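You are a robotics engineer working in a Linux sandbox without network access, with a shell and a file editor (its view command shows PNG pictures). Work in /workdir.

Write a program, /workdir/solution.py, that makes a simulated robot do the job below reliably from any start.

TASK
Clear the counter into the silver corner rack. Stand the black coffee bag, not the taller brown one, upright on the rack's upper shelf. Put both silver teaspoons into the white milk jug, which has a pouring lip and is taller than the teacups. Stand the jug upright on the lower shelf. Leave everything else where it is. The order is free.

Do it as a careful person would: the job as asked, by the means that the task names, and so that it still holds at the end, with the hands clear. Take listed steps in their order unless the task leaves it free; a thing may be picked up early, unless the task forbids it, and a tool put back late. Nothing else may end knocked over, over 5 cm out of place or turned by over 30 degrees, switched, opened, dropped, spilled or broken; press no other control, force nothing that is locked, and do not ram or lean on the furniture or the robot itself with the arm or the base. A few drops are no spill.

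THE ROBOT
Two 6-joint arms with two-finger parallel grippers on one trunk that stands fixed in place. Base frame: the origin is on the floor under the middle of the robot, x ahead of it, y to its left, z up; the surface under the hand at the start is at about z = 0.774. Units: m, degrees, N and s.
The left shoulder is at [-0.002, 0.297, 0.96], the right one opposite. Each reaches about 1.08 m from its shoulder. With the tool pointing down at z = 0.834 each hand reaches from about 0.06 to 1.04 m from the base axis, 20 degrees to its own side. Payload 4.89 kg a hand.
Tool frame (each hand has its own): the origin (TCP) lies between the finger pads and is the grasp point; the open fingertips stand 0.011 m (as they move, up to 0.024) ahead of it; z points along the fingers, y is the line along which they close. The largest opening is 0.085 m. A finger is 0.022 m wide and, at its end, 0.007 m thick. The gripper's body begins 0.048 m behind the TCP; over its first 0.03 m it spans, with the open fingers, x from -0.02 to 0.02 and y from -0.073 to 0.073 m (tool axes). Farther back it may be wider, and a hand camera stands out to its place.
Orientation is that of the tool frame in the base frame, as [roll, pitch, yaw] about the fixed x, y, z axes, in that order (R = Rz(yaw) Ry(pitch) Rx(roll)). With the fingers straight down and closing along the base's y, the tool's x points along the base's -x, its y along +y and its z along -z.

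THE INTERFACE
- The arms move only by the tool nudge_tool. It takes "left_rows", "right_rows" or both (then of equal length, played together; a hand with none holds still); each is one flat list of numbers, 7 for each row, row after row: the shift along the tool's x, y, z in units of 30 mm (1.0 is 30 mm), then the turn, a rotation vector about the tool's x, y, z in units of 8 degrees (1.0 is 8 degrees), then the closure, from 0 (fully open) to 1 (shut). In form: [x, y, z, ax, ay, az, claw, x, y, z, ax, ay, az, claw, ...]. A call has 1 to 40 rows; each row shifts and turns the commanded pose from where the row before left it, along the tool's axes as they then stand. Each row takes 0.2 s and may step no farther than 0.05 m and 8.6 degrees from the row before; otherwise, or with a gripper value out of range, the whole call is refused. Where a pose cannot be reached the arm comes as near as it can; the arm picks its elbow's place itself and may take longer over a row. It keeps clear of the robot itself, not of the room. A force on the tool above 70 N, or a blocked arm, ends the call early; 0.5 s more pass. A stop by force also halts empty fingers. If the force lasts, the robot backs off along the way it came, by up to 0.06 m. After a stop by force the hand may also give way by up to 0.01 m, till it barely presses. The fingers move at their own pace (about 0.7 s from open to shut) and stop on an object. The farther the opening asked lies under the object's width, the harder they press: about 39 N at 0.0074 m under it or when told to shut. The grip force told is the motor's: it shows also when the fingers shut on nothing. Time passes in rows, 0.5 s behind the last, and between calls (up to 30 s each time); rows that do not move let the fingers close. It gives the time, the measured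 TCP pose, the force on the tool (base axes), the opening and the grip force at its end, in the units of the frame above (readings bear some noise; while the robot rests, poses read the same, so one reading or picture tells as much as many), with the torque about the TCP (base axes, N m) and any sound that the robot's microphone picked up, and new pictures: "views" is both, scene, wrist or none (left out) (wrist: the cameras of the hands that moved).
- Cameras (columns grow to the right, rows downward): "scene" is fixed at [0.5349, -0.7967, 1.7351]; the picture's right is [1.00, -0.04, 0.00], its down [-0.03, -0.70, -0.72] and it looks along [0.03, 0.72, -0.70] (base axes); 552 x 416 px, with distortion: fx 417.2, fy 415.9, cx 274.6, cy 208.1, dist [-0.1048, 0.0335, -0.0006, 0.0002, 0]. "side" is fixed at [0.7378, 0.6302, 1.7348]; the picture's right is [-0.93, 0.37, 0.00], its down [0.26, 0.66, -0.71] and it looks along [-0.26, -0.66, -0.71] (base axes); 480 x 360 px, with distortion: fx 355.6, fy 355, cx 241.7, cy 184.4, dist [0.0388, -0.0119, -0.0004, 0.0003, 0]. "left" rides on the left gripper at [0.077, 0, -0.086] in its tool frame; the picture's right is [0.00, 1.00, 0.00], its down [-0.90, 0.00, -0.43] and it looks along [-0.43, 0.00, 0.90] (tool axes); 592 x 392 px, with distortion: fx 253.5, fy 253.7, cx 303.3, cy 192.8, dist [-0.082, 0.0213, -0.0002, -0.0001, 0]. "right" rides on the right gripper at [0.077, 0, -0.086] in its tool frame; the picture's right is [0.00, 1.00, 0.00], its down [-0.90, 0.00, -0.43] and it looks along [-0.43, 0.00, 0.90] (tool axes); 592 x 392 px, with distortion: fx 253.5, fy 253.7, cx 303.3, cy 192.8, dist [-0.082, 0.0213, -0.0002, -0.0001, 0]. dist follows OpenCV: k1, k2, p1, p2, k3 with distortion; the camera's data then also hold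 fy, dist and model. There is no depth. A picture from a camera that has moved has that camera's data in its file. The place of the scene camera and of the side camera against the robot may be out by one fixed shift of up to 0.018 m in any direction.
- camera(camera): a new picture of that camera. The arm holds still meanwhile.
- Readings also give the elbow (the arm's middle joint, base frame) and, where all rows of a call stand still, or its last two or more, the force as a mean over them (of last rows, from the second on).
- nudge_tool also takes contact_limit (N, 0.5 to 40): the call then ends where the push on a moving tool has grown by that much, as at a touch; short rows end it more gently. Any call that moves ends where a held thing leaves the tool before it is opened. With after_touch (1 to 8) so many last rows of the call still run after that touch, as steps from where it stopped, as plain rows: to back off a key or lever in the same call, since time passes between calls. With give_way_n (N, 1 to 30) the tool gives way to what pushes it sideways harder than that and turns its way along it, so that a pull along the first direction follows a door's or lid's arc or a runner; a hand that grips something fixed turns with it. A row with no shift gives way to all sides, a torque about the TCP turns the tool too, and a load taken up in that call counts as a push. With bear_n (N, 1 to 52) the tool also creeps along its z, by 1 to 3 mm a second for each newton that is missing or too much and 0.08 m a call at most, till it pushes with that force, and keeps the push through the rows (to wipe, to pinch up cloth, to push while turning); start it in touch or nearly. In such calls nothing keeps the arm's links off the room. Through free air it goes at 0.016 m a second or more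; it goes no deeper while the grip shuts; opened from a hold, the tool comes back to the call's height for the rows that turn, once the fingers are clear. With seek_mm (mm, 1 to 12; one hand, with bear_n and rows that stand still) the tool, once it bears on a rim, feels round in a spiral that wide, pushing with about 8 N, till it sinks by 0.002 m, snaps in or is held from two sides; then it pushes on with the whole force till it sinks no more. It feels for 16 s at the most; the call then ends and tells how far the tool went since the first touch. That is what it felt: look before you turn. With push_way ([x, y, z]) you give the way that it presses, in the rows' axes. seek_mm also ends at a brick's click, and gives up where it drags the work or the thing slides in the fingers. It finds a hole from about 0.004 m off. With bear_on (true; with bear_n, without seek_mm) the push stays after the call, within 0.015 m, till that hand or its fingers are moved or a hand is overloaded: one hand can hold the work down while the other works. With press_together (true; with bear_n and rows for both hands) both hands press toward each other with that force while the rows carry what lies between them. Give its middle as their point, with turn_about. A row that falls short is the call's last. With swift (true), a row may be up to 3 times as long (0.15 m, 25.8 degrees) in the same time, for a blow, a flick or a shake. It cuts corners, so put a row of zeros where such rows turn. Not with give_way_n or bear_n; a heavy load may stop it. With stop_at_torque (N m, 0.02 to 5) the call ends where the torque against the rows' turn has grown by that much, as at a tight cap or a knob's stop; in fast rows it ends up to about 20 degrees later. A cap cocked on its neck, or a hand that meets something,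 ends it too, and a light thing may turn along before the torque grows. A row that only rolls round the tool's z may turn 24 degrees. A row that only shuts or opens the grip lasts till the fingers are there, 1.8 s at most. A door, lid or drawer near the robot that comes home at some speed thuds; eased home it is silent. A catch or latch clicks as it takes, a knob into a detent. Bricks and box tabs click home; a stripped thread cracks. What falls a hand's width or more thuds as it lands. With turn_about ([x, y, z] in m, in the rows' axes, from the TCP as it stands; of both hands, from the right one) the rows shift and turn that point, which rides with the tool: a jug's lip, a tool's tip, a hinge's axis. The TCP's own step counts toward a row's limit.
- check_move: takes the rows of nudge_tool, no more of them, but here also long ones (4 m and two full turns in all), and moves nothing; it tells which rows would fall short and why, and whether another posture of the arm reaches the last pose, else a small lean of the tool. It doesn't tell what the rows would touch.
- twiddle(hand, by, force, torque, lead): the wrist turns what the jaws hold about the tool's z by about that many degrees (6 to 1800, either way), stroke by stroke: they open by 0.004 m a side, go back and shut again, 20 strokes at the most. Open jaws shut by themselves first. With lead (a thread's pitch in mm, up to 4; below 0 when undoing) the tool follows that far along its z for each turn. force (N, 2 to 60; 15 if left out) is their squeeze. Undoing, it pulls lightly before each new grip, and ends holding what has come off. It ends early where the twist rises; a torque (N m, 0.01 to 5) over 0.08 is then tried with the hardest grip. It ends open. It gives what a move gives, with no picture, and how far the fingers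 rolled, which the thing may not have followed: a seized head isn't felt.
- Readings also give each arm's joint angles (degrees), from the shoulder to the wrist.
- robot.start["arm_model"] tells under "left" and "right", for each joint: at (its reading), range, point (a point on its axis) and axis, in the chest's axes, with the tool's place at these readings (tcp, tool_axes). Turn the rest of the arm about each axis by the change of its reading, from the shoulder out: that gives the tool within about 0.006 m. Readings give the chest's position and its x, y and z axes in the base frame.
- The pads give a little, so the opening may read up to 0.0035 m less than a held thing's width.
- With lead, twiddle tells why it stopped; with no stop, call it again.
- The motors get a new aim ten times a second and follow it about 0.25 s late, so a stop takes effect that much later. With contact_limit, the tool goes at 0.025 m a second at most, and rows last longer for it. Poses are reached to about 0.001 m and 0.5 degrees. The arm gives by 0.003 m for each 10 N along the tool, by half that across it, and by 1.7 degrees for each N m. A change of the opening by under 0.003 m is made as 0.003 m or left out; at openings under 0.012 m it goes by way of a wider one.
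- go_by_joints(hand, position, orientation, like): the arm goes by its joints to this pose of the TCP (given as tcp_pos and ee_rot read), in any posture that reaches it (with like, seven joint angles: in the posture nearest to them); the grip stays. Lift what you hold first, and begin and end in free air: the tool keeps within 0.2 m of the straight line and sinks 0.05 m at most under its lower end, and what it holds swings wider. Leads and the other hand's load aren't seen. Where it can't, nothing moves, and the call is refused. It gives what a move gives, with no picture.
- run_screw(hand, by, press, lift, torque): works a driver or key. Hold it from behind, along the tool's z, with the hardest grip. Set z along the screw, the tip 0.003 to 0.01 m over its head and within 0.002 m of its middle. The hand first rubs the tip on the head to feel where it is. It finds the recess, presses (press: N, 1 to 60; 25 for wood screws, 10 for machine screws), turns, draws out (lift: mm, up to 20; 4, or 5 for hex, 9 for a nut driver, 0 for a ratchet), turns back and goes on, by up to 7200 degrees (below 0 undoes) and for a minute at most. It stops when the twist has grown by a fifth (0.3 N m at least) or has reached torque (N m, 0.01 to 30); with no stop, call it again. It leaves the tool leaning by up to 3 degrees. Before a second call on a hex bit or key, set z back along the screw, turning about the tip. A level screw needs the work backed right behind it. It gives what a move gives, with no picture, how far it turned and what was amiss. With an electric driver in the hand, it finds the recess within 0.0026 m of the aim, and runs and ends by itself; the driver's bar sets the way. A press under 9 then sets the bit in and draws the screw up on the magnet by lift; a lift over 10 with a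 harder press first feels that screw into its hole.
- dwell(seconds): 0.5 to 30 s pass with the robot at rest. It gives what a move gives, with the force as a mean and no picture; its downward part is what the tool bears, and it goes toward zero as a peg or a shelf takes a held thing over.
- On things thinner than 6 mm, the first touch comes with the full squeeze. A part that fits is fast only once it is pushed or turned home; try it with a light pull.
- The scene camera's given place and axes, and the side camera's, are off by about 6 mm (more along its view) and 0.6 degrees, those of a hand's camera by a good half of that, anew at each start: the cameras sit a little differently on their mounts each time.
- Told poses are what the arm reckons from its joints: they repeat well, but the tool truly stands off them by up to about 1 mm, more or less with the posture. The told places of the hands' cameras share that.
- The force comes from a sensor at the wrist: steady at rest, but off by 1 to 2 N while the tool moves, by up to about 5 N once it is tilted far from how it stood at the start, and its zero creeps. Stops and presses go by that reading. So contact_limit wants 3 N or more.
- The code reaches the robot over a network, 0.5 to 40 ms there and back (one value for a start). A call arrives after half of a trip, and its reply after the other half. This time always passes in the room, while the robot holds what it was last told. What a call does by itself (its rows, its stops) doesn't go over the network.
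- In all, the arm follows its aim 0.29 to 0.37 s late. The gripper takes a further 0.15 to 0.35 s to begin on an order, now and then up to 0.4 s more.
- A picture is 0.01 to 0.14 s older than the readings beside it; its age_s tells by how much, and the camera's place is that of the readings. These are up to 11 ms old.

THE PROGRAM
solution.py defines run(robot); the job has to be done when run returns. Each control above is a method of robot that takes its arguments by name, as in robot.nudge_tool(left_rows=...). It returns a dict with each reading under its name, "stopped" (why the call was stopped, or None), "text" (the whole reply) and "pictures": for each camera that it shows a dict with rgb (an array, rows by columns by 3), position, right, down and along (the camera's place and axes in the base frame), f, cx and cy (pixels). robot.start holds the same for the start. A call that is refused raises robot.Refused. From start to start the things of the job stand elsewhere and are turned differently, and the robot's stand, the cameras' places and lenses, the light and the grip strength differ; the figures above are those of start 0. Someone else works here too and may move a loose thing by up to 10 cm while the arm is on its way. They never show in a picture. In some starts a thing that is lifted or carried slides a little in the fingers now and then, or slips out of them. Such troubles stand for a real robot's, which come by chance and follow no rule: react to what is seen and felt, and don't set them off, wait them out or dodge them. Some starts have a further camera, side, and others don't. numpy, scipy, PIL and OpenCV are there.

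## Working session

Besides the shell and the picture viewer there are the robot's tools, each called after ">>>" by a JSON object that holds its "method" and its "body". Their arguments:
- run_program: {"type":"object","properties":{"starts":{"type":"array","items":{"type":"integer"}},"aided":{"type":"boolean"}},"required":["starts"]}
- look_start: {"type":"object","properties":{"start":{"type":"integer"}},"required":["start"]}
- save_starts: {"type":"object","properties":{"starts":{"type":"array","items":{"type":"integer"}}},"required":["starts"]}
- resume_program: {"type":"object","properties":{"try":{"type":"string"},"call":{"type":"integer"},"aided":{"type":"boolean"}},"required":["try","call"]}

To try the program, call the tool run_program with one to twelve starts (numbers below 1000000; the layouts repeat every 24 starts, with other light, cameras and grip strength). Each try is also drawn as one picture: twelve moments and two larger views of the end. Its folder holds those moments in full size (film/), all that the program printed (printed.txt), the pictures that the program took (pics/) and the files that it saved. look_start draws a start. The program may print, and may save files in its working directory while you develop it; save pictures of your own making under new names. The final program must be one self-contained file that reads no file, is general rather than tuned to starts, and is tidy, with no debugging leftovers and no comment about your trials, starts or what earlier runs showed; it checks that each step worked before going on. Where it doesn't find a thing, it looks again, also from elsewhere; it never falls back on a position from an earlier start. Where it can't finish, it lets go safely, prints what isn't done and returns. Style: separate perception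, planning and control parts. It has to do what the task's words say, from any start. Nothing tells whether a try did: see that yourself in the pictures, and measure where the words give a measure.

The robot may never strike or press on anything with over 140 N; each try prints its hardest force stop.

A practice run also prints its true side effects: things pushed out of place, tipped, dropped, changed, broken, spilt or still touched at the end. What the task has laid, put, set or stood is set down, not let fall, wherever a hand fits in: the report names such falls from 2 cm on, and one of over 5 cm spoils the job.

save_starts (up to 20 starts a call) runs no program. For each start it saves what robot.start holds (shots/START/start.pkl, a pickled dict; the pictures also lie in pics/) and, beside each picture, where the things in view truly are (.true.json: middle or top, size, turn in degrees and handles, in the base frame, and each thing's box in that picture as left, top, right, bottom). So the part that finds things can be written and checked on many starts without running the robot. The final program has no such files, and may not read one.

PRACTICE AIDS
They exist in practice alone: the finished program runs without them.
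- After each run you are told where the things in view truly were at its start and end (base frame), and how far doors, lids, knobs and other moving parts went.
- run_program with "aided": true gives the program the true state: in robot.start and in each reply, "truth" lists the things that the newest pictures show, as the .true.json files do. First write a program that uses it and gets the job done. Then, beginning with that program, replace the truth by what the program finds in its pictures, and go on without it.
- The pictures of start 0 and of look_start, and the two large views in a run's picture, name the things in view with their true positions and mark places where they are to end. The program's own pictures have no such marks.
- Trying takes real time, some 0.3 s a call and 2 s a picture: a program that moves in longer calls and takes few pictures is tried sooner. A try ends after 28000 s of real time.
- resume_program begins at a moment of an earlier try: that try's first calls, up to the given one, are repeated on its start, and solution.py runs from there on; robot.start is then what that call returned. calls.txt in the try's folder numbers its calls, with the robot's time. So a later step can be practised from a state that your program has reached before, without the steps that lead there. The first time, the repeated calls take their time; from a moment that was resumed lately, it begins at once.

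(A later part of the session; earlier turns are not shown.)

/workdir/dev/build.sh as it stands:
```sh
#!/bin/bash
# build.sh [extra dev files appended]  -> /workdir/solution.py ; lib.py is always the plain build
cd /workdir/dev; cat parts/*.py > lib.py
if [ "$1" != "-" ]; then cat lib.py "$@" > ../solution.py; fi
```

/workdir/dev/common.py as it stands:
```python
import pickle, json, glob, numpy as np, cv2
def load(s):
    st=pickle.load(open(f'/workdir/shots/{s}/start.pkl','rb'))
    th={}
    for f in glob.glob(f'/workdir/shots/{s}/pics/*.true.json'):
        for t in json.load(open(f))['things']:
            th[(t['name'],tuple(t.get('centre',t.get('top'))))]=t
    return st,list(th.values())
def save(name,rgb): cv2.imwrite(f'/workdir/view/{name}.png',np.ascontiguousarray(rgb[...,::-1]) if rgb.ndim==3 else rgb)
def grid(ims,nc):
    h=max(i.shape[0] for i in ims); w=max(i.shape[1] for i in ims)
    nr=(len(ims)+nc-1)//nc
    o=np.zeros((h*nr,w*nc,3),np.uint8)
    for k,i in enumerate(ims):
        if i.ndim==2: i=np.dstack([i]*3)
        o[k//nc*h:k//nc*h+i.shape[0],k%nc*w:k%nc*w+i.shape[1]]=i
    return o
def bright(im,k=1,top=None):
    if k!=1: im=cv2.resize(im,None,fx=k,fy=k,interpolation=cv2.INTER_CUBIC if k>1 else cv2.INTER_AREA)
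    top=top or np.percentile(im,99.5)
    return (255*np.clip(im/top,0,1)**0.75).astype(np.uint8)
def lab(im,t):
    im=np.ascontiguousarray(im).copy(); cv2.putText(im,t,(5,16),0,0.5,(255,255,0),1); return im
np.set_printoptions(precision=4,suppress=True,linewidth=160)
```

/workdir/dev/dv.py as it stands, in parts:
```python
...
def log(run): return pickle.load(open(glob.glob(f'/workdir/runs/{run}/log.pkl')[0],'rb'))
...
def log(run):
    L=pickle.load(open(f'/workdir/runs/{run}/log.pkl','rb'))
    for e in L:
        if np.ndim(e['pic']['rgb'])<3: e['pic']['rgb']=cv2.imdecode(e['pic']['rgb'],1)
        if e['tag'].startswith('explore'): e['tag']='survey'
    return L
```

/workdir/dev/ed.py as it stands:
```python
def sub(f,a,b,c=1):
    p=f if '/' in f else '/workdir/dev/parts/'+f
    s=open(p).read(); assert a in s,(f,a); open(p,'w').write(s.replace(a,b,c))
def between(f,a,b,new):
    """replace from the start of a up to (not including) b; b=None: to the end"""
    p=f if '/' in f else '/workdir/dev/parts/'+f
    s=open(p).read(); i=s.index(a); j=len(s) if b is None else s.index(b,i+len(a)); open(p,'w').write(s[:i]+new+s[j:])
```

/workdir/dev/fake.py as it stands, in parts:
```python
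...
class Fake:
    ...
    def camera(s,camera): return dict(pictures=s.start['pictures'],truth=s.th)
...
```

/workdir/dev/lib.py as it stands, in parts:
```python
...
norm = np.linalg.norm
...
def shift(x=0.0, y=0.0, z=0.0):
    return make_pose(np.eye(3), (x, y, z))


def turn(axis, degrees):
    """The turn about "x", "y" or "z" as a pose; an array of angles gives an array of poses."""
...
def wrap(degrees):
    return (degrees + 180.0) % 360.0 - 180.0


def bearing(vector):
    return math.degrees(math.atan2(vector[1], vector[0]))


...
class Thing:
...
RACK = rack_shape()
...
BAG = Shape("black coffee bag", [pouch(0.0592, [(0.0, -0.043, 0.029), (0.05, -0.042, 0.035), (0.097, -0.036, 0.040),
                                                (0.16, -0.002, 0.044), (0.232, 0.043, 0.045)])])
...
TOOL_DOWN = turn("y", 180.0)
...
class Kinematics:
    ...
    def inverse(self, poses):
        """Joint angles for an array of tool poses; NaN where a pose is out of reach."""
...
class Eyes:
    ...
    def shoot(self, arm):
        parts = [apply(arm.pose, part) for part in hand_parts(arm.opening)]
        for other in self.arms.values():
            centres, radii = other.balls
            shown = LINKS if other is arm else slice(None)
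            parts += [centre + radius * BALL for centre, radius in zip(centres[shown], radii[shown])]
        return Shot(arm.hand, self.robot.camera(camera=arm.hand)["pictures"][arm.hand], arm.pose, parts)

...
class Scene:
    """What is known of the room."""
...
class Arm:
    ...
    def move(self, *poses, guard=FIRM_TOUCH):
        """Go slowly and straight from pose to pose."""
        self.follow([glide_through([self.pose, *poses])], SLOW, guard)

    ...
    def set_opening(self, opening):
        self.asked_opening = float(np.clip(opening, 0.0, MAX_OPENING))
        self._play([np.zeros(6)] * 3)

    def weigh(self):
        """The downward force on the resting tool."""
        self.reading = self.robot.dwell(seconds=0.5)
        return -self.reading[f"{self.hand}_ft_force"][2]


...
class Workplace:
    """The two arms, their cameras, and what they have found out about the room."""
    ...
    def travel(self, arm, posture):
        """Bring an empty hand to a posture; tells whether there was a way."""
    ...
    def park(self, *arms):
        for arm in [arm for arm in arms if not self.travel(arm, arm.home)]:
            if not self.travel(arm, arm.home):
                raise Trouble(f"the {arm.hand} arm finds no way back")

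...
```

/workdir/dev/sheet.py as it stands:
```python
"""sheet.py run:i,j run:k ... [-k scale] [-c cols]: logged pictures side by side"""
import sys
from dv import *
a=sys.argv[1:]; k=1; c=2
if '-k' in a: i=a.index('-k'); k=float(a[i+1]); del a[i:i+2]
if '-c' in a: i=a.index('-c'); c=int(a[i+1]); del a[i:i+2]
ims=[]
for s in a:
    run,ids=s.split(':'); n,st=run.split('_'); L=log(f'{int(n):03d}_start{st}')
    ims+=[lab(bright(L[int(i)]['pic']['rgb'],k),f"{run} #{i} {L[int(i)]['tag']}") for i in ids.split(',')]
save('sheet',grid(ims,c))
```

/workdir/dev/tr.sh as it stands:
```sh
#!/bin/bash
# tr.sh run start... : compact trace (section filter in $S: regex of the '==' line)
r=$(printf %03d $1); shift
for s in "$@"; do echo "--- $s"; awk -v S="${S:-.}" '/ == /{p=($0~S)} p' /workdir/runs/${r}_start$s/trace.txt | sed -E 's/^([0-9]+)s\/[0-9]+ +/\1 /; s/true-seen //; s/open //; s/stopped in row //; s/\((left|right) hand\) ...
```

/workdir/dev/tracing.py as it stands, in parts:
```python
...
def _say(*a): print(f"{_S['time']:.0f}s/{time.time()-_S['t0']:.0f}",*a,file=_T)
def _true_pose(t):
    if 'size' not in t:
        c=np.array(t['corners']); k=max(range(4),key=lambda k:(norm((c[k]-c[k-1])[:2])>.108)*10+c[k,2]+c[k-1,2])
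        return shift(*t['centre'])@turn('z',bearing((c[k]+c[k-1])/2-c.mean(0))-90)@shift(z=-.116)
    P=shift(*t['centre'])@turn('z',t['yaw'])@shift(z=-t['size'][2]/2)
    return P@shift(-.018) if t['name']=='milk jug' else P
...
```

>>> {"method": "run_program", "body": {"starts": [0,2,3,5,6,8,10,13,19,21], "aided": true}}

```text
start 0: the program ran to its end; ended at 141 s after 68 calls; force stops 0; side effects: none; picture: runs/011_start0/film.png
truly, at the start (base frame, m): coffee bag middle [0.8, -0.383, 0.89], turned 26.0 degrees; corner rack upper shelf top [0.852, -0.065, 1.038], turned -91.0 degrees; teaspoon middle [0.349, 0.082, 0.781], turned 30.0 degrees; milk jug middle [0.519, -0.068, 0.824], turned -165.0 degrees; teaspoon middle [0.297, 0.253, 0.781], turned -74.0 degrees; corner rack lower shelf top [0.852, -0.065, 0.788], turned -91.0 degrees
truly, at the end (base frame, m): coffee bag middle [0.835, -0.047, 1.151]; corner rack upper shelf top [0.852, -0.065, 1.038], turned -91.0 degrees; teaspoon middle [0.349, 0.082, 0.781], turned 30.0 degrees; milk jug middle [0.519, -0.068, 0.824], turned -165.0 degrees; teaspoon middle [0.297, 0.253, 0.781], turned -74.0 degrees; corner rack lower shelf top [0.852, -0.065, 0.788], turned -91.0 degrees; corner rack middle [0.829, -0.087, 0.95], turned -91.0 degrees; saucer middle [0.607, -0.225, 0.785], turned -91.0 degrees

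start 2: the program ran to its end; ended at 141 s after 68 calls; force stops 0; side effects: none; picture: runs/011_start2/film.png
truly, at the start (base frame, m): coffee bag middle [0.864, -0.322, 0.894], turned -80.0 degrees; corner rack upper shelf top [0.918, 0.123, 1.042], turned -92.0 degrees; teaspoon middle [0.339, 0.056, 0.785], turned 150.0 degrees; milk jug middle [0.6, 0.27, 0.828], turned -159.0 degrees; teaspoon middle [0.334, 0.278, 0.785], turned 100.0 degrees; corner rack lower shelf top [0.918, 0.123, 0.792], turned -92.0 degrees
truly, at the end (base frame, m): coffee bag middle [0.936, 0.1, 1.155]; corner rack upper shelf top [0.918, 0.123, 1.042], turned -92.0 degrees; teaspoon middle [0.339, 0.056, 0.785], turned 150.0 degrees; milk jug middle [0.6, 0.27, 0.828], turned -159.0 degrees; teaspoon middle [0.334, 0.278, 0.785], turned 100.0 degrees; corner rack lower shelf top [0.918, 0.123, 0.792], turned -92.0 degrees; corner rack middle [0.895, 0.102, 0.954], turned -92.0 degrees

start 3: the program ran to its end; ended at 198 s after 90 calls; force stops 0; side effects: none; picture: runs/011_start3/film.png
truly, at the start (base frame, m): coffee bag middle [0.821, -0.385, 0.888], turned 131.0 degrees; corner rack upper shelf top [0.89, -0.121, 1.036], turned -94.0 degrees; teaspoon middle [0.434, -0.046, 0.779], turned 151.0 degrees; milk jug middle [0.639, -0.021, 0.822], turned -94.0 degrees; teaspoon middle [0.405, 0.069, 0.779], turned 14.0 degrees; corner rack lower shelf top [0.89, -0.121, 0.786], turned -94.0 degrees
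truly, at the end (base frame, m): coffee bag middle [0.902, -0.139, 1.149]; corner rack upper shelf top [0.89, -0.121, 1.036], turned -94.0 degrees; teaspoon middle [0.434, -0.046, 0.779], turned 151.0 degrees; milk jug middle [0.639, -0.021, 0.822], turned -94.0 degrees; teaspoon middle [0.405, 0.069, 0.779], turned 14.0 degrees; corner rack lower shelf top [0.89, -0.121, 0.786], turned -94.0 degrees; corner rack middle [0.866, -0.141, 0.948], turned -94.0 degrees
black coffee bag: it is not where it was expected

start 5: the program ran to its end; ended at 280 s after 133 calls; force stops 0; side effects: coffee bag black tipped; coffee bag black was dropped, not set down; coffee bag was let fall 60 cm into its place; picture: runs/011_start5/film.png
truly, at the start (base frame, m): coffee bag middle [0.819, -0.393, 0.889], turned -64.0 degrees; corner rack upper shelf top [0.899, -0.107, 1.037], turned -95.0 degrees; teaspoon middle [0.37, -0.098, 0.781], turned 60.0 degrees; milk jug middle [0.517, -0.043, 0.823], turned -159.0 degrees; teaspoon middle [0.488, 0.248, 0.781], turned 178.0 degrees; corner rack lower shelf top [0.899, -0.107, 0.787], turned -95.0 degrees
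truly, at the end (base frame, m): coffee bag middle [0.767, -0.458, 0.832]; corner rack upper shelf top [0.899, -0.107, 1.037], turned -95.0 degrees; teaspoon middle [0.37, -0.098, 0.781], turned 60.0 degrees; milk jug middle [0.517, -0.043, 0.823], turned -159.0 degrees; teaspoon middle [0.488, 0.248, 0.781], turned 178.0 degrees; corner rack lower shelf top [0.899, -0.107, 0.787], turned -95.0 degrees; saucer middle [0.585, -0.432, 0.784], turned -55.0 degrees; saucer middle [0.577, -0.645, 0.784], turned -15.0 degrees; saucer middle [0.643, -0.247, 0.784], turned -95.0 degrees
truly, parts that move: kitchen scale tare button slides from 0 (shut) to 2 (open) mm: -0 at the start, -0 to -0 on the way, -0 at the end
black coffee bag: it is not where it was expected
black coffee bag: it is nowhere to be seen
black coffee bag: it is not where it was expected
Traceback (most recent call last):
  File "solution.py", line 2269, in run
    try: _run(_Robot(robot)); _say('end')
         ~~~~^^^^^^^^^^^^^^^
  File "solution.py", line 2298, in _run
    W=Workplace(robot); W.explore(); h=X(W,W.found.bag); h.F=20; h.run()
                                                                 ~~~~~^^
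  File "solution.py", line 2262, in _run_h
    _S['h']=h; _S['what']=h.thing.shape.name; _say('==',h.thing.shape.name); return _hrun(h)
                                                                                    ~~~~~^^^
  File "solution.py", line 1811, in run
    raise Trouble(f"{trouble}")
<run_path>.Trouble: it is not where it was expected

start 6: the program ran to its end; ended at 201 s after 91 calls; force stops 0; side effects: none; picture: runs/011_start6/film.png
truly, at the start (base frame, m): coffee bag middle [0.833, -0.299, 0.881], turned 7.0 degrees; corner rack upper shelf top [0.853, 0.032, 1.029], turned -86.0 degrees; teaspoon middle [0.365, -0.139, 0.773], turned -155.0 degrees; milk jug middle [0.525, 0.043, 0.815], turned -15.0 degrees; teaspoon middle [0.366, 0.34, 0.773], turned 144.0 degrees; corner rack lower shelf top [0.853, 0.032, 0.779], turned -86.0 degrees
truly, at the end (base frame, m): coffee bag middle [0.828, 0.04, 1.143]; corner rack upper shelf top [0.853, 0.032, 1.029], turned -86.0 degrees; teaspoon middle [0.365, -0.139, 0.773], turned -155.0 degrees; milk jug middle [0.525, 0.043, 0.815], turned -15.0 degrees; teaspoon middle [0.366, 0.34, 0.773], turned 144.0 degrees; corner rack lower shelf top [0.853, 0.032, 0.779], turned -86.0 degrees; corner rack middle [0.832, 0.009, 0.941], turned -86.0 degrees
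black coffee bag: it is not where it was expected

start 8: the program ran to its end; ended at 318 s after 134 calls; force stops 0; side effects: coffee bag black tipped; coffee bag black was dropped, not set down; coffee bag was let fall 7 cm into its place; picture: runs/011_start8/film.png
truly, at the start (base frame, m): coffee bag middle [0.895, -0.448, 0.896], turned 95.0 degrees; corner rack upper shelf top [1.024, -0.226, 1.044], turned -129.0 degrees; teaspoon middle [0.531, 0.008, 0.787], turned -54.0 degrees; milk jug middle [0.851, 0.03, 0.83], turned 36.0 degrees; teaspoon middle [0.946, 0.483, 0.787], turned -37.0 degrees; corner rack lower shelf top [1.024, -0.226, 0.794], turned -129.0 degrees
truly, at the end (base frame, m): coffee bag middle [0.885, -0.526, 0.839]; corner rack upper shelf top [1.024, -0.226, 1.044], turned -129.0 degrees; teaspoon middle [0.531, 0.008, 0.787], turned -54.0 degrees; milk jug middle [0.851, 0.03, 0.83], turned 36.0 degrees; teaspoon middle [0.946, 0.483, 0.787], turned -37.0 degrees; corner rack lower shelf top [1.024, -0.226, 0.794], turned -129.0 degrees; saucer middle [0.729, -0.192, 0.791], turned -123.0 degrees; saucer middle [0.582, -0.32, 0.791], turned -89.0 degrees; corner rack middle [0.993, -0.229, 0.956], turned -129.0 degrees; saucer middle [0.456, -0.492, 0.791], turned -49.0 degrees; coffee bag middle [0.817, -0.619, 0.919], turned -129.0 degrees; sponge middle [0.972, 0.183, 0.796], turned -54.0 degrees
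black coffee bag: stopped in row 14 (right hand): the held thing left the tool; the commanded pose is now the measured one
black coffee bag: nothing bears it there
black coffee bag: nothing bears it there
Traceback (most recent call last):
  File "solution.py", line 2269, in run
    try: _run(_Robot(robot)); _say('end')
         ~~~~^^^^^^^^^^^^^^^
  File "solution.py", line 2298, in _run
    W=Workplace(robot); W.explore(); h=X(W,W.found.bag); h.F=20; h.run()
                                                                 ~~~~~^^
  File "solution.py", line 2262, in _run_h
    _S['h']=h; _S['what']=h.thing.shape.name; _say('==',h.thing.shape.name); return _hrun(h)
                                                                                    ~~~~~^^^
  File "solution.py", line 1811, in run
    raise Trouble(f"{trouble}")
<run_path>.Trouble: nothing bears it there

start 10: the program ran to its end; ended at 136 s after 66 calls; force stops 0; side effects: none; picture: runs/011_start10/film.png
truly, at the start (base frame, m): coffee bag middle [0.876, -0.265, 0.886], turned 22.0 degrees; corner rack upper shelf top [0.879, 0.004, 1.033], turned -89.0 degrees; teaspoon middle [0.298, -0.126, 0.777], turned 70.0 degrees; milk jug middle [0.593, 0.131, 0.82], turned 49.0 degrees; teaspoon middle [0.291, 0.399, 0.777], turned -46.0 degrees; corner rack lower shelf top [0.879, 0.004, 0.783], turned -89.0 degrees
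truly, at the end (base frame, m): coffee bag middle [0.86, 0.018, 1.146]; corner rack upper shelf top [0.879, 0.004, 1.033], turned -89.0 degrees; teaspoon middle [0.298, -0.126, 0.777], turned 70.0 degrees; milk jug middle [0.593, 0.131, 0.82], turned 49.0 degrees; teaspoon middle [0.291, 0.399, 0.777], turned -46.0 degrees; corner rack lower shelf top [0.879, 0.004, 0.783], turned -89.0 degrees; corner rack middle [0.857, -0.018, 0.946], turned -89.0 degrees; saucer middle [0.639, -0.163, 0.78], turned -89.0 degrees

start 13: the program ran to its end; ended at 140 s after 67 calls; force stops 0; side effects: none; picture: runs/011_start13/film.png
truly, at the start (base frame, m): coffee bag middle [0.949, -0.295, 0.882], turned 59.0 degrees; corner rack upper shelf top [0.885, -0.047, 1.03], turned -91.0 degrees; teaspoon middle [0.311, -0.098, 0.773], turned 10.0 degrees; milk jug middle [0.569, 0.033, 0.816], turned 92.0 degrees; teaspoon middle [0.435, 0.402, 0.773], turned 131.0 degrees; corner rack lower shelf top [0.885, -0.047, 0.78], turned -91.0 degrees
truly, at the end (base frame, m): coffee bag middle [0.865, -0.036, 1.143]; corner rack upper shelf top [0.885, -0.047, 1.03], turned -91.0 degrees; teaspoon middle [0.311, -0.098, 0.773], turned 10.0 degrees; milk jug middle [0.569, 0.033, 0.816], turned 92.0 degrees; teaspoon middle [0.435, 0.402, 0.773], turned 131.0 degrees; corner rack lower shelf top [0.885, -0.047, 0.78], turned -91.0 degrees; corner rack middle [0.862, -0.069, 0.942], turned -91.0 degrees; saucer middle [0.64, -0.205, 0.777], turned -91.0 degrees

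start 19: the program ran to its end; ended at 177 s after 69 calls; force stops 0; side effects: none; picture: runs/011_start19/film.png
truly, at the start (base frame, m): coffee bag middle [0.952, -0.128, 0.884], turned 3.0 degrees; corner rack upper shelf top [0.882, 0.092, 1.032], turned -85.0 degrees; teaspoon middle [0.396, -0.207, 0.776], turned 12.0 degrees; milk jug middle [0.594, 0.111, 0.818], turned 72.0 degrees; teaspoon middle [0.365, 0.169, 0.776], turned -167.0 degrees; corner rack lower shelf top [0.882, 0.092, 0.782], turned -85.0 degrees
truly, at the end (base frame, m): coffee bag middle [0.952, -0.128, 0.884], turned 3.0 degrees; corner rack upper shelf top [0.882, 0.092, 1.032], turned -85.0 degrees; teaspoon middle [0.396, -0.207, 0.776], turned 12.0 degrees; milk jug middle [0.594, 0.111, 0.818], turned 72.0 degrees; teaspoon middle [0.365, 0.169, 0.776], turned -167.0 degrees; corner rack lower shelf top [0.882, 0.092, 0.782], turned -85.0 degrees; corner rack middle [0.861, 0.067, 0.944], turned -85.0 degrees; coffee bag middle [1.008, -0.334, 0.907], turned -85.0 degrees; saucer middle [0.655, -0.093, 0.779], turned -85.0 degrees; saucer middle [0.631, -0.284, 0.779], turned -45.0 degrees
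black coffee bag: it is not where it was expected
black coffee bag: it is not where it was expected
black coffee bag: it is not where it was expected
Traceback (most recent call last):
  File "solution.py", line 2269, in run
    try: _run(_Robot(robot)); _say('end')
         ~~~~^^^^^^^^^^^^^^^
  File "solution.py", line 2298, in _run
    W=Workplace(robot); W.explore(); h=X(W,W.found.bag); h.F=20; h.run()
                                                                 ~~~~~^^
  File "solution.py", line 2262, in _run_h
    _S['h']=h; _S['what']=h.thing.shape.name; _say('==',h.thing.shape.name); return _hrun(h)
                                                                                    ~~~~~^^^
  File "solution.py", line 1811, in run
    raise Trouble(f"{trouble}")
<run_path>.Trouble: it is not where it was expected

start 21: the program ran to its end; ended at 136 s after 67 calls; force stops 0; side effects: none; picture: runs/011_start21/film.png
truly, at the start (base frame, m): coffee bag middle [0.872, -0.233, 0.898], turned -87.0 degrees; corner rack upper shelf top [0.867, 0.116, 1.045], turned -84.0 degrees; teaspoon middle [0.397, 0.009, 0.789], turned 175.0 degrees; milk jug middle [0.559, 0.085, 0.832], turned 133.0 degrees; teaspoon middle [0.348, 0.457, 0.789], turned 50.0 degrees; corner rack lower shelf top [0.867, 0.116, 0.795], turned -84.0 degrees
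truly, at the end (base frame, m): coffee bag middle [0.857, 0.097, 1.159]; corner rack upper shelf top [0.867, 0.116, 1.045], turned -84.0 degrees; teaspoon middle [0.397, 0.009, 0.789], turned 175.0 degrees; milk jug middle [0.559, 0.085, 0.832], turned 133.0 degrees; teaspoon middle [0.348, 0.457, 0.789], turned 50.0 degrees; corner rack lower shelf top [0.867, 0.116, 0.795], turned -84.0 degrees; corner rack middle [0.847, 0.092, 0.958], turned -84.0 degrees
```

```bash
cd /workdir/dev; X='#1[2345] bag 0\.[4-9]|==|^ |end$|Traceback|^<|^$|delivery' W=230 ./tr.sh 11 0 2 3 5 6 8 10 13 19 21 | sed -E 's/\(([0-9]+), ([0-9]+), ([0-9.]+)\),?/\2:\3/g'
```

```text
--- 0
41 plan right 1.6 [0.906 -0.102 -0.41 ]
86 #16 bag 0.69/0.7 moved 2 [1 1 -1] yaw 2
w1.7@8961 100 stop 3 the held thing left the tool [-1.7, 1.5, -1.9] 0.0312
108 SHUT [66:0.5 62:0.6 54:1.1 50:1.7 45:2.6 41:3.9 36:4.7 31:0.1 26:5.2 22:5.4 17:8.7 13:9.7]
w4.3@9652 117 lifted 9.3 [7 9 -3] yaw -7 top 0.233
124 #19 held 0.46/0.8 [-1 0 2 -2 4 -1] [5 7 -2.] yaw -9 tilt None/4 top 0.234
124 carried 8.4
133 stop 15 touch[-0.3, 1.8, -1.7] 0.0124
133 down dz 1.6 0.0124
w1.8@1605 134 set [5 8 0] yaw -2 top 0.233
140 #21 bag 0.43/0.8 moved 5 [2 21 -4] yaw 4 top 0.227
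--- 2
39 plan right 3.9 [-0.801 0.17 -0.574]
84 #16 bag 0.65/0.9 moved 4 [0 1 -0] yaw 0
w-0.9@8983 108 SHUT [67:1.4 62:1.3 56:3.0 51:2.9 46:3.2 42:3.6 36:4.9 34:0.1 27:4.6 22:2.6 18:7.6 14:9.3]
w2.1@9683 118 lifted 7.9 [-2 21 -6] yaw 6 top 0.222
126 #19 held 0.48/0.9 [-5 -1 -5 -1 8 -0] [-4 23 -10.] yaw 4 tilt None/8 top 0.216
126 carried 8.1
133 stop 8 touch [4.0, 0.6, -2.0] 0.0128
133 down dz 6.5 0.0128
w2.8@1622 134 set [-3 22 -4] yaw -1 top 0.228
141 #21 bag 0.71/0.9 moved 15 [-2 14 -3] yaw 0 top 0.227
--- 3
40 plan right 1.9 [-0.819 -0.139 -0.557]
84 #16 bag 0.49/0.6 moved 13 [-17 1 -1] yaw 1
84 TROUBLE it is not where it was expected in take
105 #19 find_bags ['0.54/2.8 [0.822 -0.385 0.773] 130']
105 #19 bag 0.55/2.8 moved 1 [1 2 -1] yaw 0
105 plan right 1.9 [-0.819 -0.139 -0.557]
121 #20 bag 0.55/1.0 moved 4 [-3 0 -1] yaw 3
133 #21 bag 0.54/0.8 moved 4 [-3 0 -1] yaw 4
135 #22 bag 0.52/0.7 moved 0 [-3 1 -1] yaw 2
137 #23 bag 0.46/0.6 moved 12 [-15 1 -1] yaw 2
139 #24 bag 0.49/0.6 moved 12 [-15 1 -1] yaw 1
w2.1@8930 161 SHUT [66:0.0 62:0.4 54:0.7 51:2.0 46:2.2 42:3.7 37:4.2 33:5.2 28:5.3 23:6.5 18:7.2 13:8.4]
w5.7@9626 172 lifted 6.5 [-8 8 -8] yaw 16 top 0.230
181 #27 held 0.44/0.9 [3 -1 6 -1 12 -2] [-6 10 1.] yaw 16 tilt None/12 top 0.237
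181 carried 5.4
190 stop 17 touch[-2.7, -2.1, -4.6] 0.0119
190 down dz -2.9 0.0119
w4.3@1594 191 set [-6 11 -0] yaw 4 top 0.233
198 #29 bag 0.66/1.0 moved 6 [-4 16 -3] yaw -1 top 0.227
--- 5
41 plan right 3.6 [0.602 0.128 -0.788]
85 #16 bag 0.58/0.5 moved 1 [-2 -2 -1] yaw -2
w-0.1@8936 108 SHUT [66:0.3 61:1.5 56:1.6 51:2.2 46:2.6 41:2.7 36:4.3 32:5.0 27:5.4 23:6.6 18:6.6 12:10.4]
w3.0@9626 121 lifted 6.6 [1 19 -14] yaw -12 top 0.214
128 #19 held 0.70/0.9 [-2 0 11 -1 -11 -2] [-3 19 3.] yaw -13 tilt None/10 top 0.229
128 carried 5.6
139 stop 23 touch[-0.4, 1.5, 0.3] 0.0123
139 down dz -6.2 0.0123
w-0.3@1601 140 set [-4 17 -2] yaw -4 top 0.230
147 #21 bag -0.09/0.6 moved 12 [-88 34 33] yaw -15 top 0.278
147 TROUBLE it is not where it was expected in inspect
158 #24 find_bags []
203 #34 find_bags []
203 TROUBLE it is nowhere to be seen in relocate
221 #37 find_bags []
267 #47 find_bags ['0.43/1.0 [0.281 -0.824 0.774] -19', '0.30/3.8 [0.738 -0.418 0.774] -53']
267 #47 bag 0.43/1.0 moved 0 [337 507 -58] yaw 138 top 0.123
267 #47 bag 0.32/3.8 moved 2 [49 0 -58] yaw 171 top 0.123
267 plan right 2.2 [-0.819 0 -0.574]
280 #48 bag -0.01/1.0 moved 16 [271 537 -58] yaw 144 top 0.123
280 TROUBLE it is not where it was expected in take
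280 TROUBLE it is not where it was expected in 
--- 6
43 plan right 1.9 [0.819 0 -0.574]
87 #16 bag 0.57/0.7 moved 14 [3 2 -2] yaw -4 top 0.229
87 TROUBLE it is not where it was expected in take
107 #19 find_bags ['0.54/3.0 [0.831 -0.291 0.766] 7']
107 #19 bag 0.64/3.0 moved 1 [1 11 -3] yaw 0 top 0.227
107 plan right 1.9 [0.819 0 -0.574]
122 #20 bag 0.68/1.0 moved 6 [-5 14 -3] yaw 4 top 0.227
132 #21 bag 0.68/0.9 moved 5 [-4 14 -3] yaw 3 top 0.227
134 #22 bag 0.66/0.9 moved 0 [-4 14 -3] yaw 4 top 0.227
136 #23 bag 0.68/0.9 moved 1 [-4 14 -3] yaw 4 top 0.227
138 #24 bag 0.69/0.9 moved 1 [-2 12 -2] yaw 1 top 0.228
w0.7@8862 165 SHUT [66:0.4 62:0.5 56:1.4 52:2.7 46:3.1 42:4.0 37:4.8 32:5.7 28:6.6 23:7.2 18:9.5 14:11.9]
w3.9@9561 175 lifted 7.9 [-1 14 -8] yaw -2 top 0.225
183 #27 held 0.77/0.8 [9 -1 4 -0 6 -3] [1 12 4.] yaw -5 tilt None/6 top 0.237
183 carried 7.9
194 stop 23 touch[-1.6, 0.0, -0.6] 0.0127
194 down dz -6.4 0.0127
w0.8@1532 195 set [-1 12 -3] yaw -3 top 0.227
202 #29 bag 0.48/0.8 moved 11 [-1 15 -3] yaw 1 top 0.227
--- 8
155 plan right 5.3 [-0.656 -0.314 -0.686]
191 #32 bag 0.64/1.0 moved 2 [-1 2 0] yaw -0
199 #33 bag 0.62/0.4 moved 5 [-4 1 0] yaw -0
201 #34 bag 0.70/0.4 moved 0 [-4 1 0] yaw -0
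203 #35 bag 0.72/0.4 moved 0 [-4 1 0] yaw -0
205 #36 bag 0.74/0.4 moved 0 [-4 1 0] yaw 0
w-0.4@8997 216 stop 3 the held thing left the tool [-0.8, 0.5, 0.4] 0.04
221 stop 3 the held thing left the tool [-1.0, 0.3, 0.3] 0.0268
227 SHUT [66:0.0 62:0.4 57:0.7 49:1.2 46:1.6 40:2.1 34:3.4 31:3.8 27:4.0 19:5.3 16:0.7 11:5.0]
234 stop 14 the held thing left the tool; the commanded pose is now th [0.0, -0.4, -0.2] 0.0136
234 TROUBLE 14 the held thing left the toolin 
w-0.0@9697 234 lifted 0.1 [-80 19 -127] yaw -174 top 0.048
w-0.0@9698 236 lifted 0.0 [-80 19 -127] yaw -174 top 0.049
243 #40 held 0.04/0.9 [-3 1 -3 -0 4 -0] [149 274 -421.] yaw 94 tilt None/4 top -0.231
243 carried 0.0
254 TROUBLE nothing bears it there in set_down
w0.7@2487 259 lifted 0.1 [168 282 -407] yaw 95 top -0.230
w0.8@2487 260 lifted 0.0 [169 282 -407] yaw 95 top -0.230
262 #43 held 0.00/0.7 [4 -1 4 -0 -14 0] [242 316 -346.] yaw 99 tilt None/14 top -0.241
262 carried 0.0
272 TROUBLE nothing bears it there in set_down
w0.7@2482 277 lifted 0.0 [167 284 -406] yaw 96 top -0.229
w0.8@2481 285 lifted 0.1 [167 284 -405] yaw 96 top -0.229
292 #46 held 0.24/0.9 [-2 0 -2 1 4 1] [-172 170 -114.] yaw 132 tilt None/5 top 0.051
292 carried 0.0
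302 TROUBLE nothing bears it there in set_down
311 stop 40 touch[-0.2, 0.2, 0.2] 0.0104
318 TROUBLE nothing bears it there in 
--- 10
39 plan right 1.7 [0.819 -0.139 -0.557]
83 #16 bag 0.67/0.7 moved 1 [1 1 -1] yaw 0
w-0.3@8909 103 SHUT [66:0.2 62:0.4 57:1.4 51:1.7 47:2.5 42:2.5 36:3.9 32:4.8 28:6.8 22:7.4 18:7.8 12:8.8]
w1.8@9599 111 lifted 4.7 [5 10 -8] yaw -9 top 0.227
118 #19 held 0.72/0.8 [2 1 3 1 9 1] [4 12 1.] yaw -5 tilt None/9 top 0.234
118 carried 5.5
128 stop 22 touch[-0.6, -0.7, 0.3] 0.0116
128 down dz -5.6 0.0116
w0.3@1521 130 set [1 11 -3] yaw 5 top 0.231
136 #21 bag 0.37/1.0 moved 1 [1 21 -4] yaw 0 top 0.227
--- 13
41 plan right 3.5 [0.865 -0.288 -0.41 ]
86 #16 bag 0.34/0.4 moved 2 [0 21 -4] yaw -1 top 0.226
w-3.8@8886 108 SHUT [66:0.2 62:0.2 57:0.6 51:1.8 47:2.5 42:4.2 37:5.2 32:5.7 28:6.1 22:5.3 18:8.4 13:11.2]
w-0.6@9581 116 lifted 10.4 [4 4 -4] yaw -8 top 0.230
123 #19 held 0.73/0.8 [-3 -0 0 1 5 1] [3 7 -4.] yaw -7 tilt None/5 top 0.230
123 carried 9.4
131 stop 15 touch[-2.1, -1.2, 4.2] 0.0125
131 down dz 1.1 0.0125
w-4.1@1508 132 set [2 7 -3] yaw -1 top 0.232
140 #21 bag 0.41/1.0 moved 2 [3 21 -5] yaw 2 top 0.226
--- 19
88 plan right 1.7 [0.906 -0.102 -0.41 ]
125 #22 bag 0.36/0.5 moved 15 [5 -14 -1] yaw -5
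125 TROUBLE it is not where it was expected in take
140 #25 find_bags ['0.63/2.5 [0.953 -0.129 0.769] 6']
140 #25 bag 0.65/2.5 moved 0 [-1 1 -1] yaw -2
140 plan right 1.7 [0.906 -0.102 -0.41 ]
154 #26 bag 0.35/0.5 moved 14 [4 -11 -1] yaw -1
154 TROUBLE it is not where it was expected in take
164 #29 find_bags ['0.63/2.5 [0.953 -0.129 0.769] 5']
164 #29 bag 0.64/2.5 moved 0 [-1 1 -1] yaw -2
164 plan right 1.7 [0.906 -0.102 -0.41 ]
177 #30 bag 0.35/0.5 moved 14 [5 -12 -1] yaw -1
177 TROUBLE it is not where it was expected in take
177 TROUBLE it is not where it was expected in 
--- 21
39 plan right 10.5 [-0.602 0.128 -0.788]
80 #16 bag 0.69/0.8 moved 4 [0 2 -0] yaw 1
w-0.2@9021 102 SHUT [66:0.6 59:1.5 55:2.3 50:2.8 45:3.2 40:3.9 37:3.5 30:4.8 28:4.0 20:2.4 18:5.4 13:6.9]
w2.5@9718 111 lifted 6.4 [-2 18 -11] yaw 14 top 0.218
118 #19 held 0.49/0.8 [7 -0 8 1 6 0] [-3 17 4.] yaw 15 tilt None/6 top 0.233
118 carried 6.4
128 stop 25 touch[0.7, 0.2, 1.8] 0.0128
128 down dz -8.5 0.0128
w-1.9@1681 130 set [-1 16 -3] yaw 8 top 0.228
136 #21 bag 0.65/0.9 moved 10 [-5 15 -3] yaw -2 top 0.228
```

```bash
cd /workdir/dev && python3 sheet.py 11_5:17,18,20,21 11_8:36,37,38 11_10:17,20 -k .8 -c 3; head -n 12 ../runs/011_start8/trace.txt | cut -c1-200; head -n 12 ../runs/011_start19/trace.txt | cut -c1-200
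```

```text
40s/51    #11 find_bags ['0.73/5.5 [ 0.899 -0.449  0.78 ] 95']
40s/63    #11 find_bags ['0.69/3.9 [ 0.815 -0.617  0.78 ] -129']
40s/64    #11 track_bag 0.73/5.5 moved 0 true-seen [1. 3. 0.] yaw -0 tilt 0/0
40s/85    #11 find_jugs ['0.46/9.2 [0.837 0.019 0.781] 37']
40s/97    #11 find_spoons ['0.80/7.7 [0.532 0.006 0.779] -51']
90s/174    #21 find_bags ['0.76/10.4 [ 0.898 -0.449  0.78 ] 95']
90s/181    #21 find_bags ['0.70/7.6 [ 0.815 -0.617  0.779] -130']
90s/181    #21 track_bag 0.76/10.4 moved 0 true-seen [1. 3. 0.] yaw -0 tilt 0/0
90s/190    #21 find_jugs ['0.44/13.8 [0.837 0.019 0.781] 37']
90s/194    #21 find_spoons ['0.79/15.4 [0.532 0.006 0.779] -51']
155s/262    #31 find_bags ['0.74/15.2 [ 0.898 -0.449  0.78 ] 95']
155s/271    #31 find_bags ['0.69/11.2 [ 0.815 -0.617  0.779] -129']
38s/45    #11 find_bags []
38s/54    #11 find_bags ['0.68/4.6 [ 1.007 -0.334  0.769] -85']
38s/79    #11 find_jugs ['0.62/8.8 [0.589 0.093 0.77 ] 74']
38s/94    #11 find_spoons ['0.79/7.7 [ 0.4   -0.206  0.769] 13', '0.66/5.3 [0.369 0.17  0.769] -168']
88s/171    #21 find_bags ['0.38/11.2 [ 0.94  -0.129  0.769] 8']
88s/177    #21 find_bags ['0.68/8.3 [ 1.007 -0.334  0.769] -84']
88s/177    #21 track_bag 0.68/8.8 moved 16 true-seen [-4. -1. -1.] yaw -1 tilt 0/0
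88s/188    #21 find_jugs ['0.63/16.0 [0.589 0.093 0.771] 74']
88s/191    #21 find_spoons ['0.79/13.6 [ 0.4   -0.207  0.769] 13', '0.66/8.7 [0.369 0.171 0.769] -167']
88s/191 rack [0.881 0.09  0.769] 5.1 wall 0.15
88s/194 == black coffee bag
88s/196   plan right 1.7 [ 0.906 -0.102 -0.41 ]
```

View /workdir/view/sheet.png

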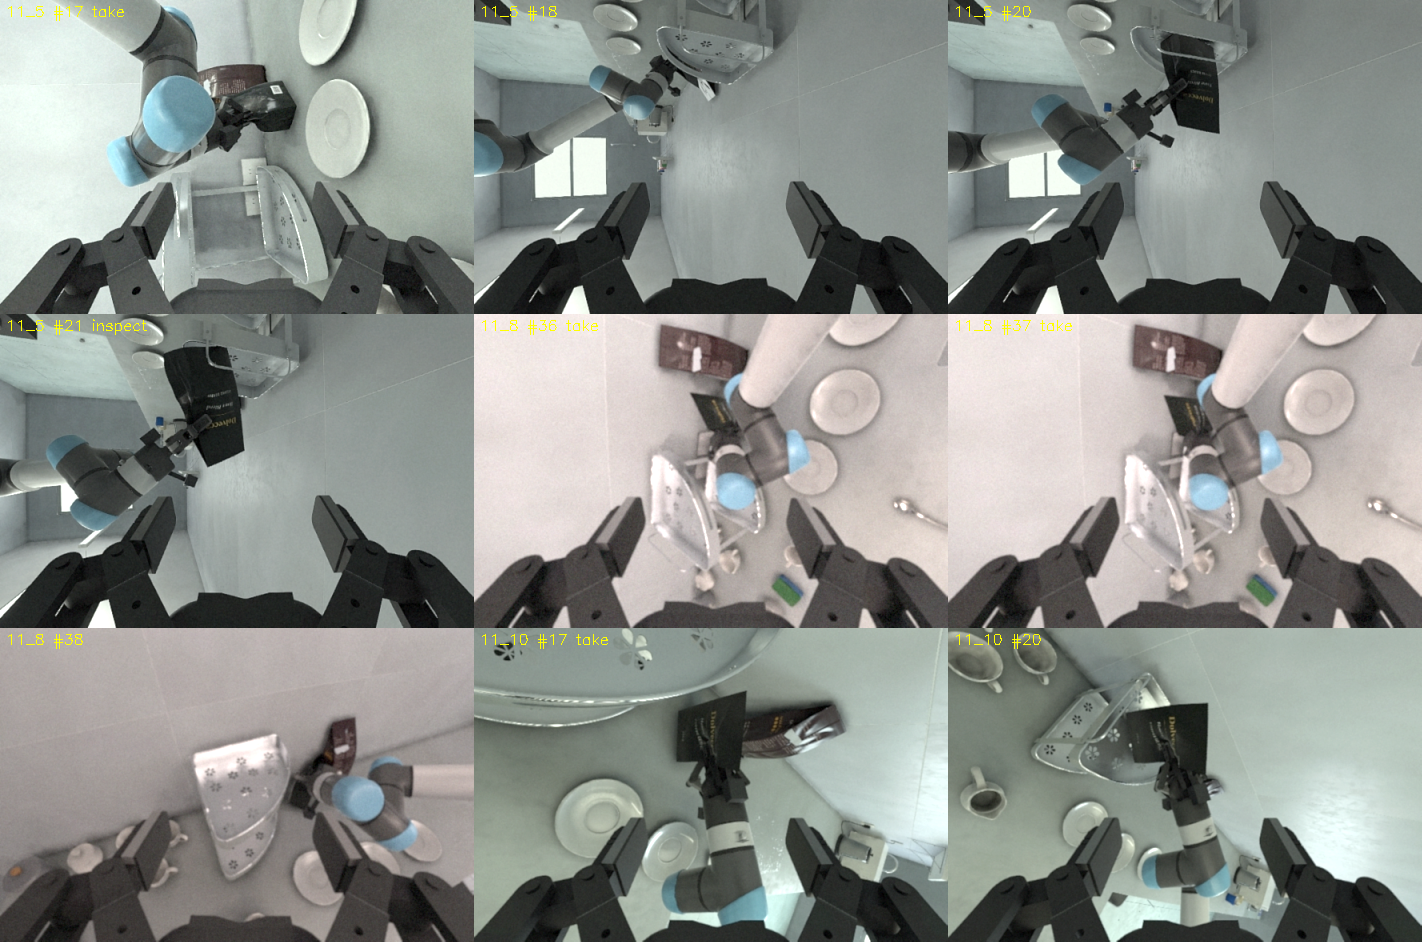

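```bash
cd /workdir/dev && python3 - <<'E'
from dv import *
L=log('011_start5')
print([(i,e['cam'][0],[t['centre'] for t in e['truth'] if 'top_z' in t][:1]) for i,e in enumerate(L) if 20<i<34])
def rd(p): return cv2.imread(p)[...,::-1]
def z(im,x,y,r=60): 
    c=im[y-r:y+r,x-r:x+r]; return bright(c,240/r,np.percentile(c,60)*1.5)
ims=[z(L[21]['pic']['rgb'],245,140),z(rd('/workdir/runs/010_start3/pics/075_left.png'),385,165)]
print(glob.glob('/workdir/runs/011_start5/film/*'))
f=rd('/workdir/runs/010_start3/film.png'); ims.append(bright(f[600:,658:1262],1.2,90))
save('a',np.hstack(ims))
E
```

```text
[(21, 'l', [[0.814, -0.049, 1.186]]), (22, 'r', [[0.643, -0.142, 1.443]]), (23, 'l', [[0.643, -0.14, 1.443]]), (24, 'r', [[0.734, -0.322, 1.445]]), (25, 'l', [[0.767, -0.458, 0.832]]), (26, 'l', [[0.767, -0.458, 0.832]]), (27, 'l', [[0.767, -0.458, 0.832]]), (28, 'l', [[0.767, -0.458, 0.832]]), (29, 'l', [[0.767, -0.458, 0.832]]), (30, 'r', [[0.767, -0.458, 0.832]]), (31, 'r', [[0.767, -0.458, 0.832]]), (32, 'r', [[0.767, -0.458, 0.832]]), (33, 'r', [[0.767, -0.458, 0.832]])]
['/workdir/runs/011_start5/film/01_14s.png', '/workdir/runs/011_start5/film/03_79s.png', '/workdir/runs/011_start5/film/05_117s.png', '/workdir/runs/011_start5/film/06_139s.png', '/workdir/runs/011_start5/film/07_165s.png', '/workdir/runs/011_start5/film/09_212s.png', '/workdir/runs/011_start5/film/11_280s.png', '/workdir/runs/011_start5/film/00_0s.png', '/workdir/runs/011_start5/film/04_91s.png', '/workdir/runs/011_start5/film/10_254s.png', '/workdir/runs/011_start5/film/08_187s.png', '/workdir/runs/011_start5/film/02_37s.png']
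```

View /workdir/view/a.png

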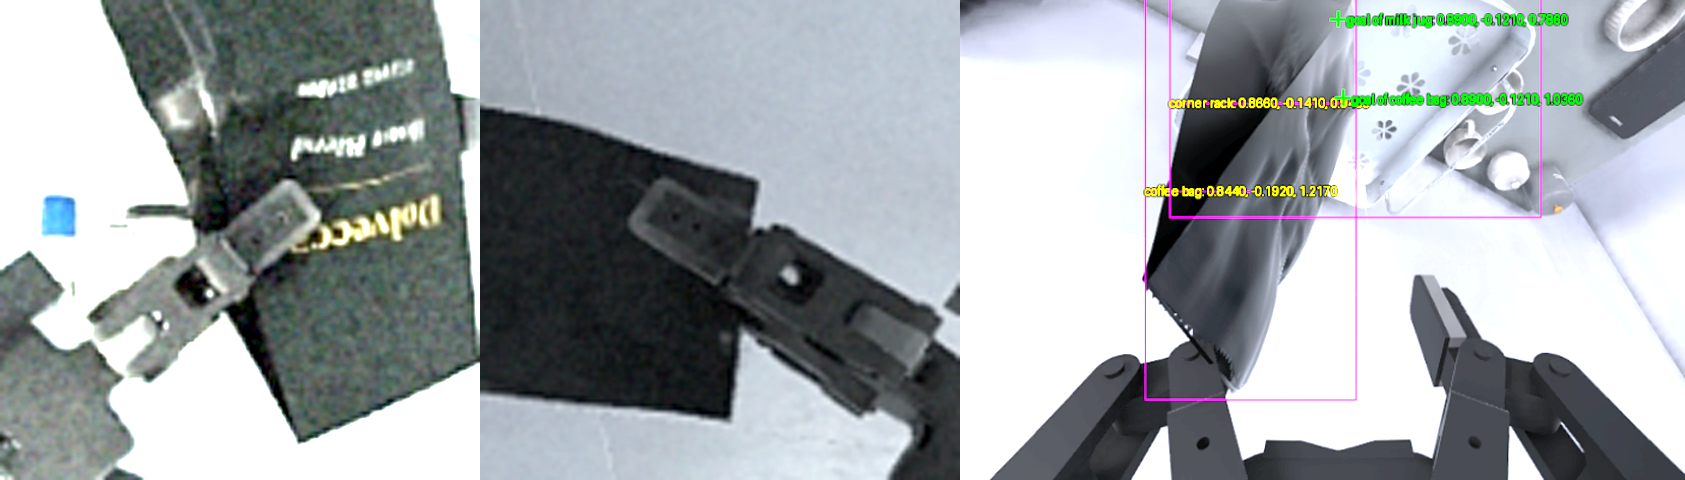

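```bash
cd /workdir/dev
python3 - <<'E'
from common import *
K={}
for n,l in zip((0,4,6,7,10,14,15,17,18,22),(0,0,1,1,2,2,3,3,4,4)):
    t=[t for t in load(n)[1] if t['name']=='coffee bag' and t['size'][2]<.25][0]; K[tuple(t['centre'][:2])]=l
open('x2.py','w').write('''
KEYS=%r
LOC=[(30,.0592,.197,(22,16,12,8,5,8)),(65,.034,.175,(22,16,12,8,5,8)),(65,.034,.15,(32,26,20,14,8,14)),(72,.038,.125,(40,33,26,20,12,20)),(72,.038,.10,(46,38,30,22,12,22))]
def _run(robot):
    W=Workplace(robot); th=robot.start['truth']; a,w=W.arms['right'],W.arms['left']
    def bag(th): return [t for t in th if t['name']=='coffee bag' and t.get('size',[0]*3)[2]<.25][0]
    t=bag(th); P=_true_pose(t); z0=P[2,3]; slant,d,z,ops=LOC[KEYS[min(KEYS,key=lambda k:norm(np.subtract(k,t['centre'][:2])))]]
    r=[t for t in th if 'lower' in t['name']][0]; rack=shift(*r['top'])@shift(z=-.0135)@turn('z',r['yaw']+90)
    B=Thing(BAG,P); W.scene=Scene(z0,rack@shift(.143),[Thing(RACK,rack),B]); W.park(a,w); _say('== loc',slant,d,z)
    def look(): robot.camera(camera='scene'); return bag(_S['truth'])
    side=-np.sign(P[0,0])
    def grip(slump):
        y=np.interp(z,(.097,.16,.232),(.002,.021,.044))+slump*(z/.232)**1.5
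        return shift(side*(.0592-d),y,z)@turn('x',-14*(z>.11))@turn('y',side*slant)@TOOL_DOWN@turn('z',90+90*side)
    G=P@grip(0); W.travel(a,a.kinematics.inverse(G@shift(z=-.08))); a.move(G)
    for o in ops:
        a.set_opening(.085); t0=look(); tare=a.weigh(); a.set_opening(o/1000); a.weigh(); f=a.reading['right_grip_force']; o1=a.opening; t1=look()
        def d_(t): return np.round((np.subtract(t['centre'],t0['centre'])@P[:3,:3])*1000).astype(int)
        ok=True
        try: a.move(shift(z=.035)@G)
        except Trouble: ok=False
        fs=[]
        for k in range(4): wt=a.weigh()-tare; fs.append(a.reading['right_grip_force'])
        t2=look(); c=np.array(t2.get('corners',np.zeros((4,3)))); W.eyes.shoot(a)
        try: a.move(G)
        except Trouble: pass
        a.set_opening(.085); a.weigh(); t3=look(); W.eyes.shoot(a); a.move(G@shift(z=-.035)); t4=look()
        _say(f'R {o} {o1*1e3:.0f} F{f} {fs} w{wt:.1f} shut{d_(t1)} lift{d_(t2)} open{d_(t3)} back{d_(t4)}',ok)
        if abs(d_(t4)[2])>8: return
        Q=_true_pose(t4); yaw=(wrap(bearing(Q[:3,0])-bearing(P[:3,0]))+90)%%180-90
        P=shift(*t4['centre'][:2],z0)@turn('z',bearing(P[:3,0])+yaw)@shift(y=-.014); G=P@grip(.022); a.move(G)
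'''%K)
E
./build.sh tracing.py x2.py; python3 - <<'E'
from dv import *
L=log('011_start5')
for i in (17,20): print([t for t in L[i]['truth'] if 'top_z' in t][0])
E
```

```text
{'name': 'coffee bag', 'centre': [0.838, -0.387, 0.885], 'corners': [[0.903, -0.418, 0.997], [0.837, -0.318, 0.991], [0.756, -0.357, 0.778], [0.805, -0.463, 0.775]], 'top_z': 0.998}
{'name': 'coffee bag', 'centre': [0.9, -0.09, 1.151], 'corners': [[0.965, -0.079, 1.267], [0.852, -0.038, 1.255], [0.822, -0.109, 1.039], [0.926, -0.162, 1.052]], 'top_z': 1.267}
```

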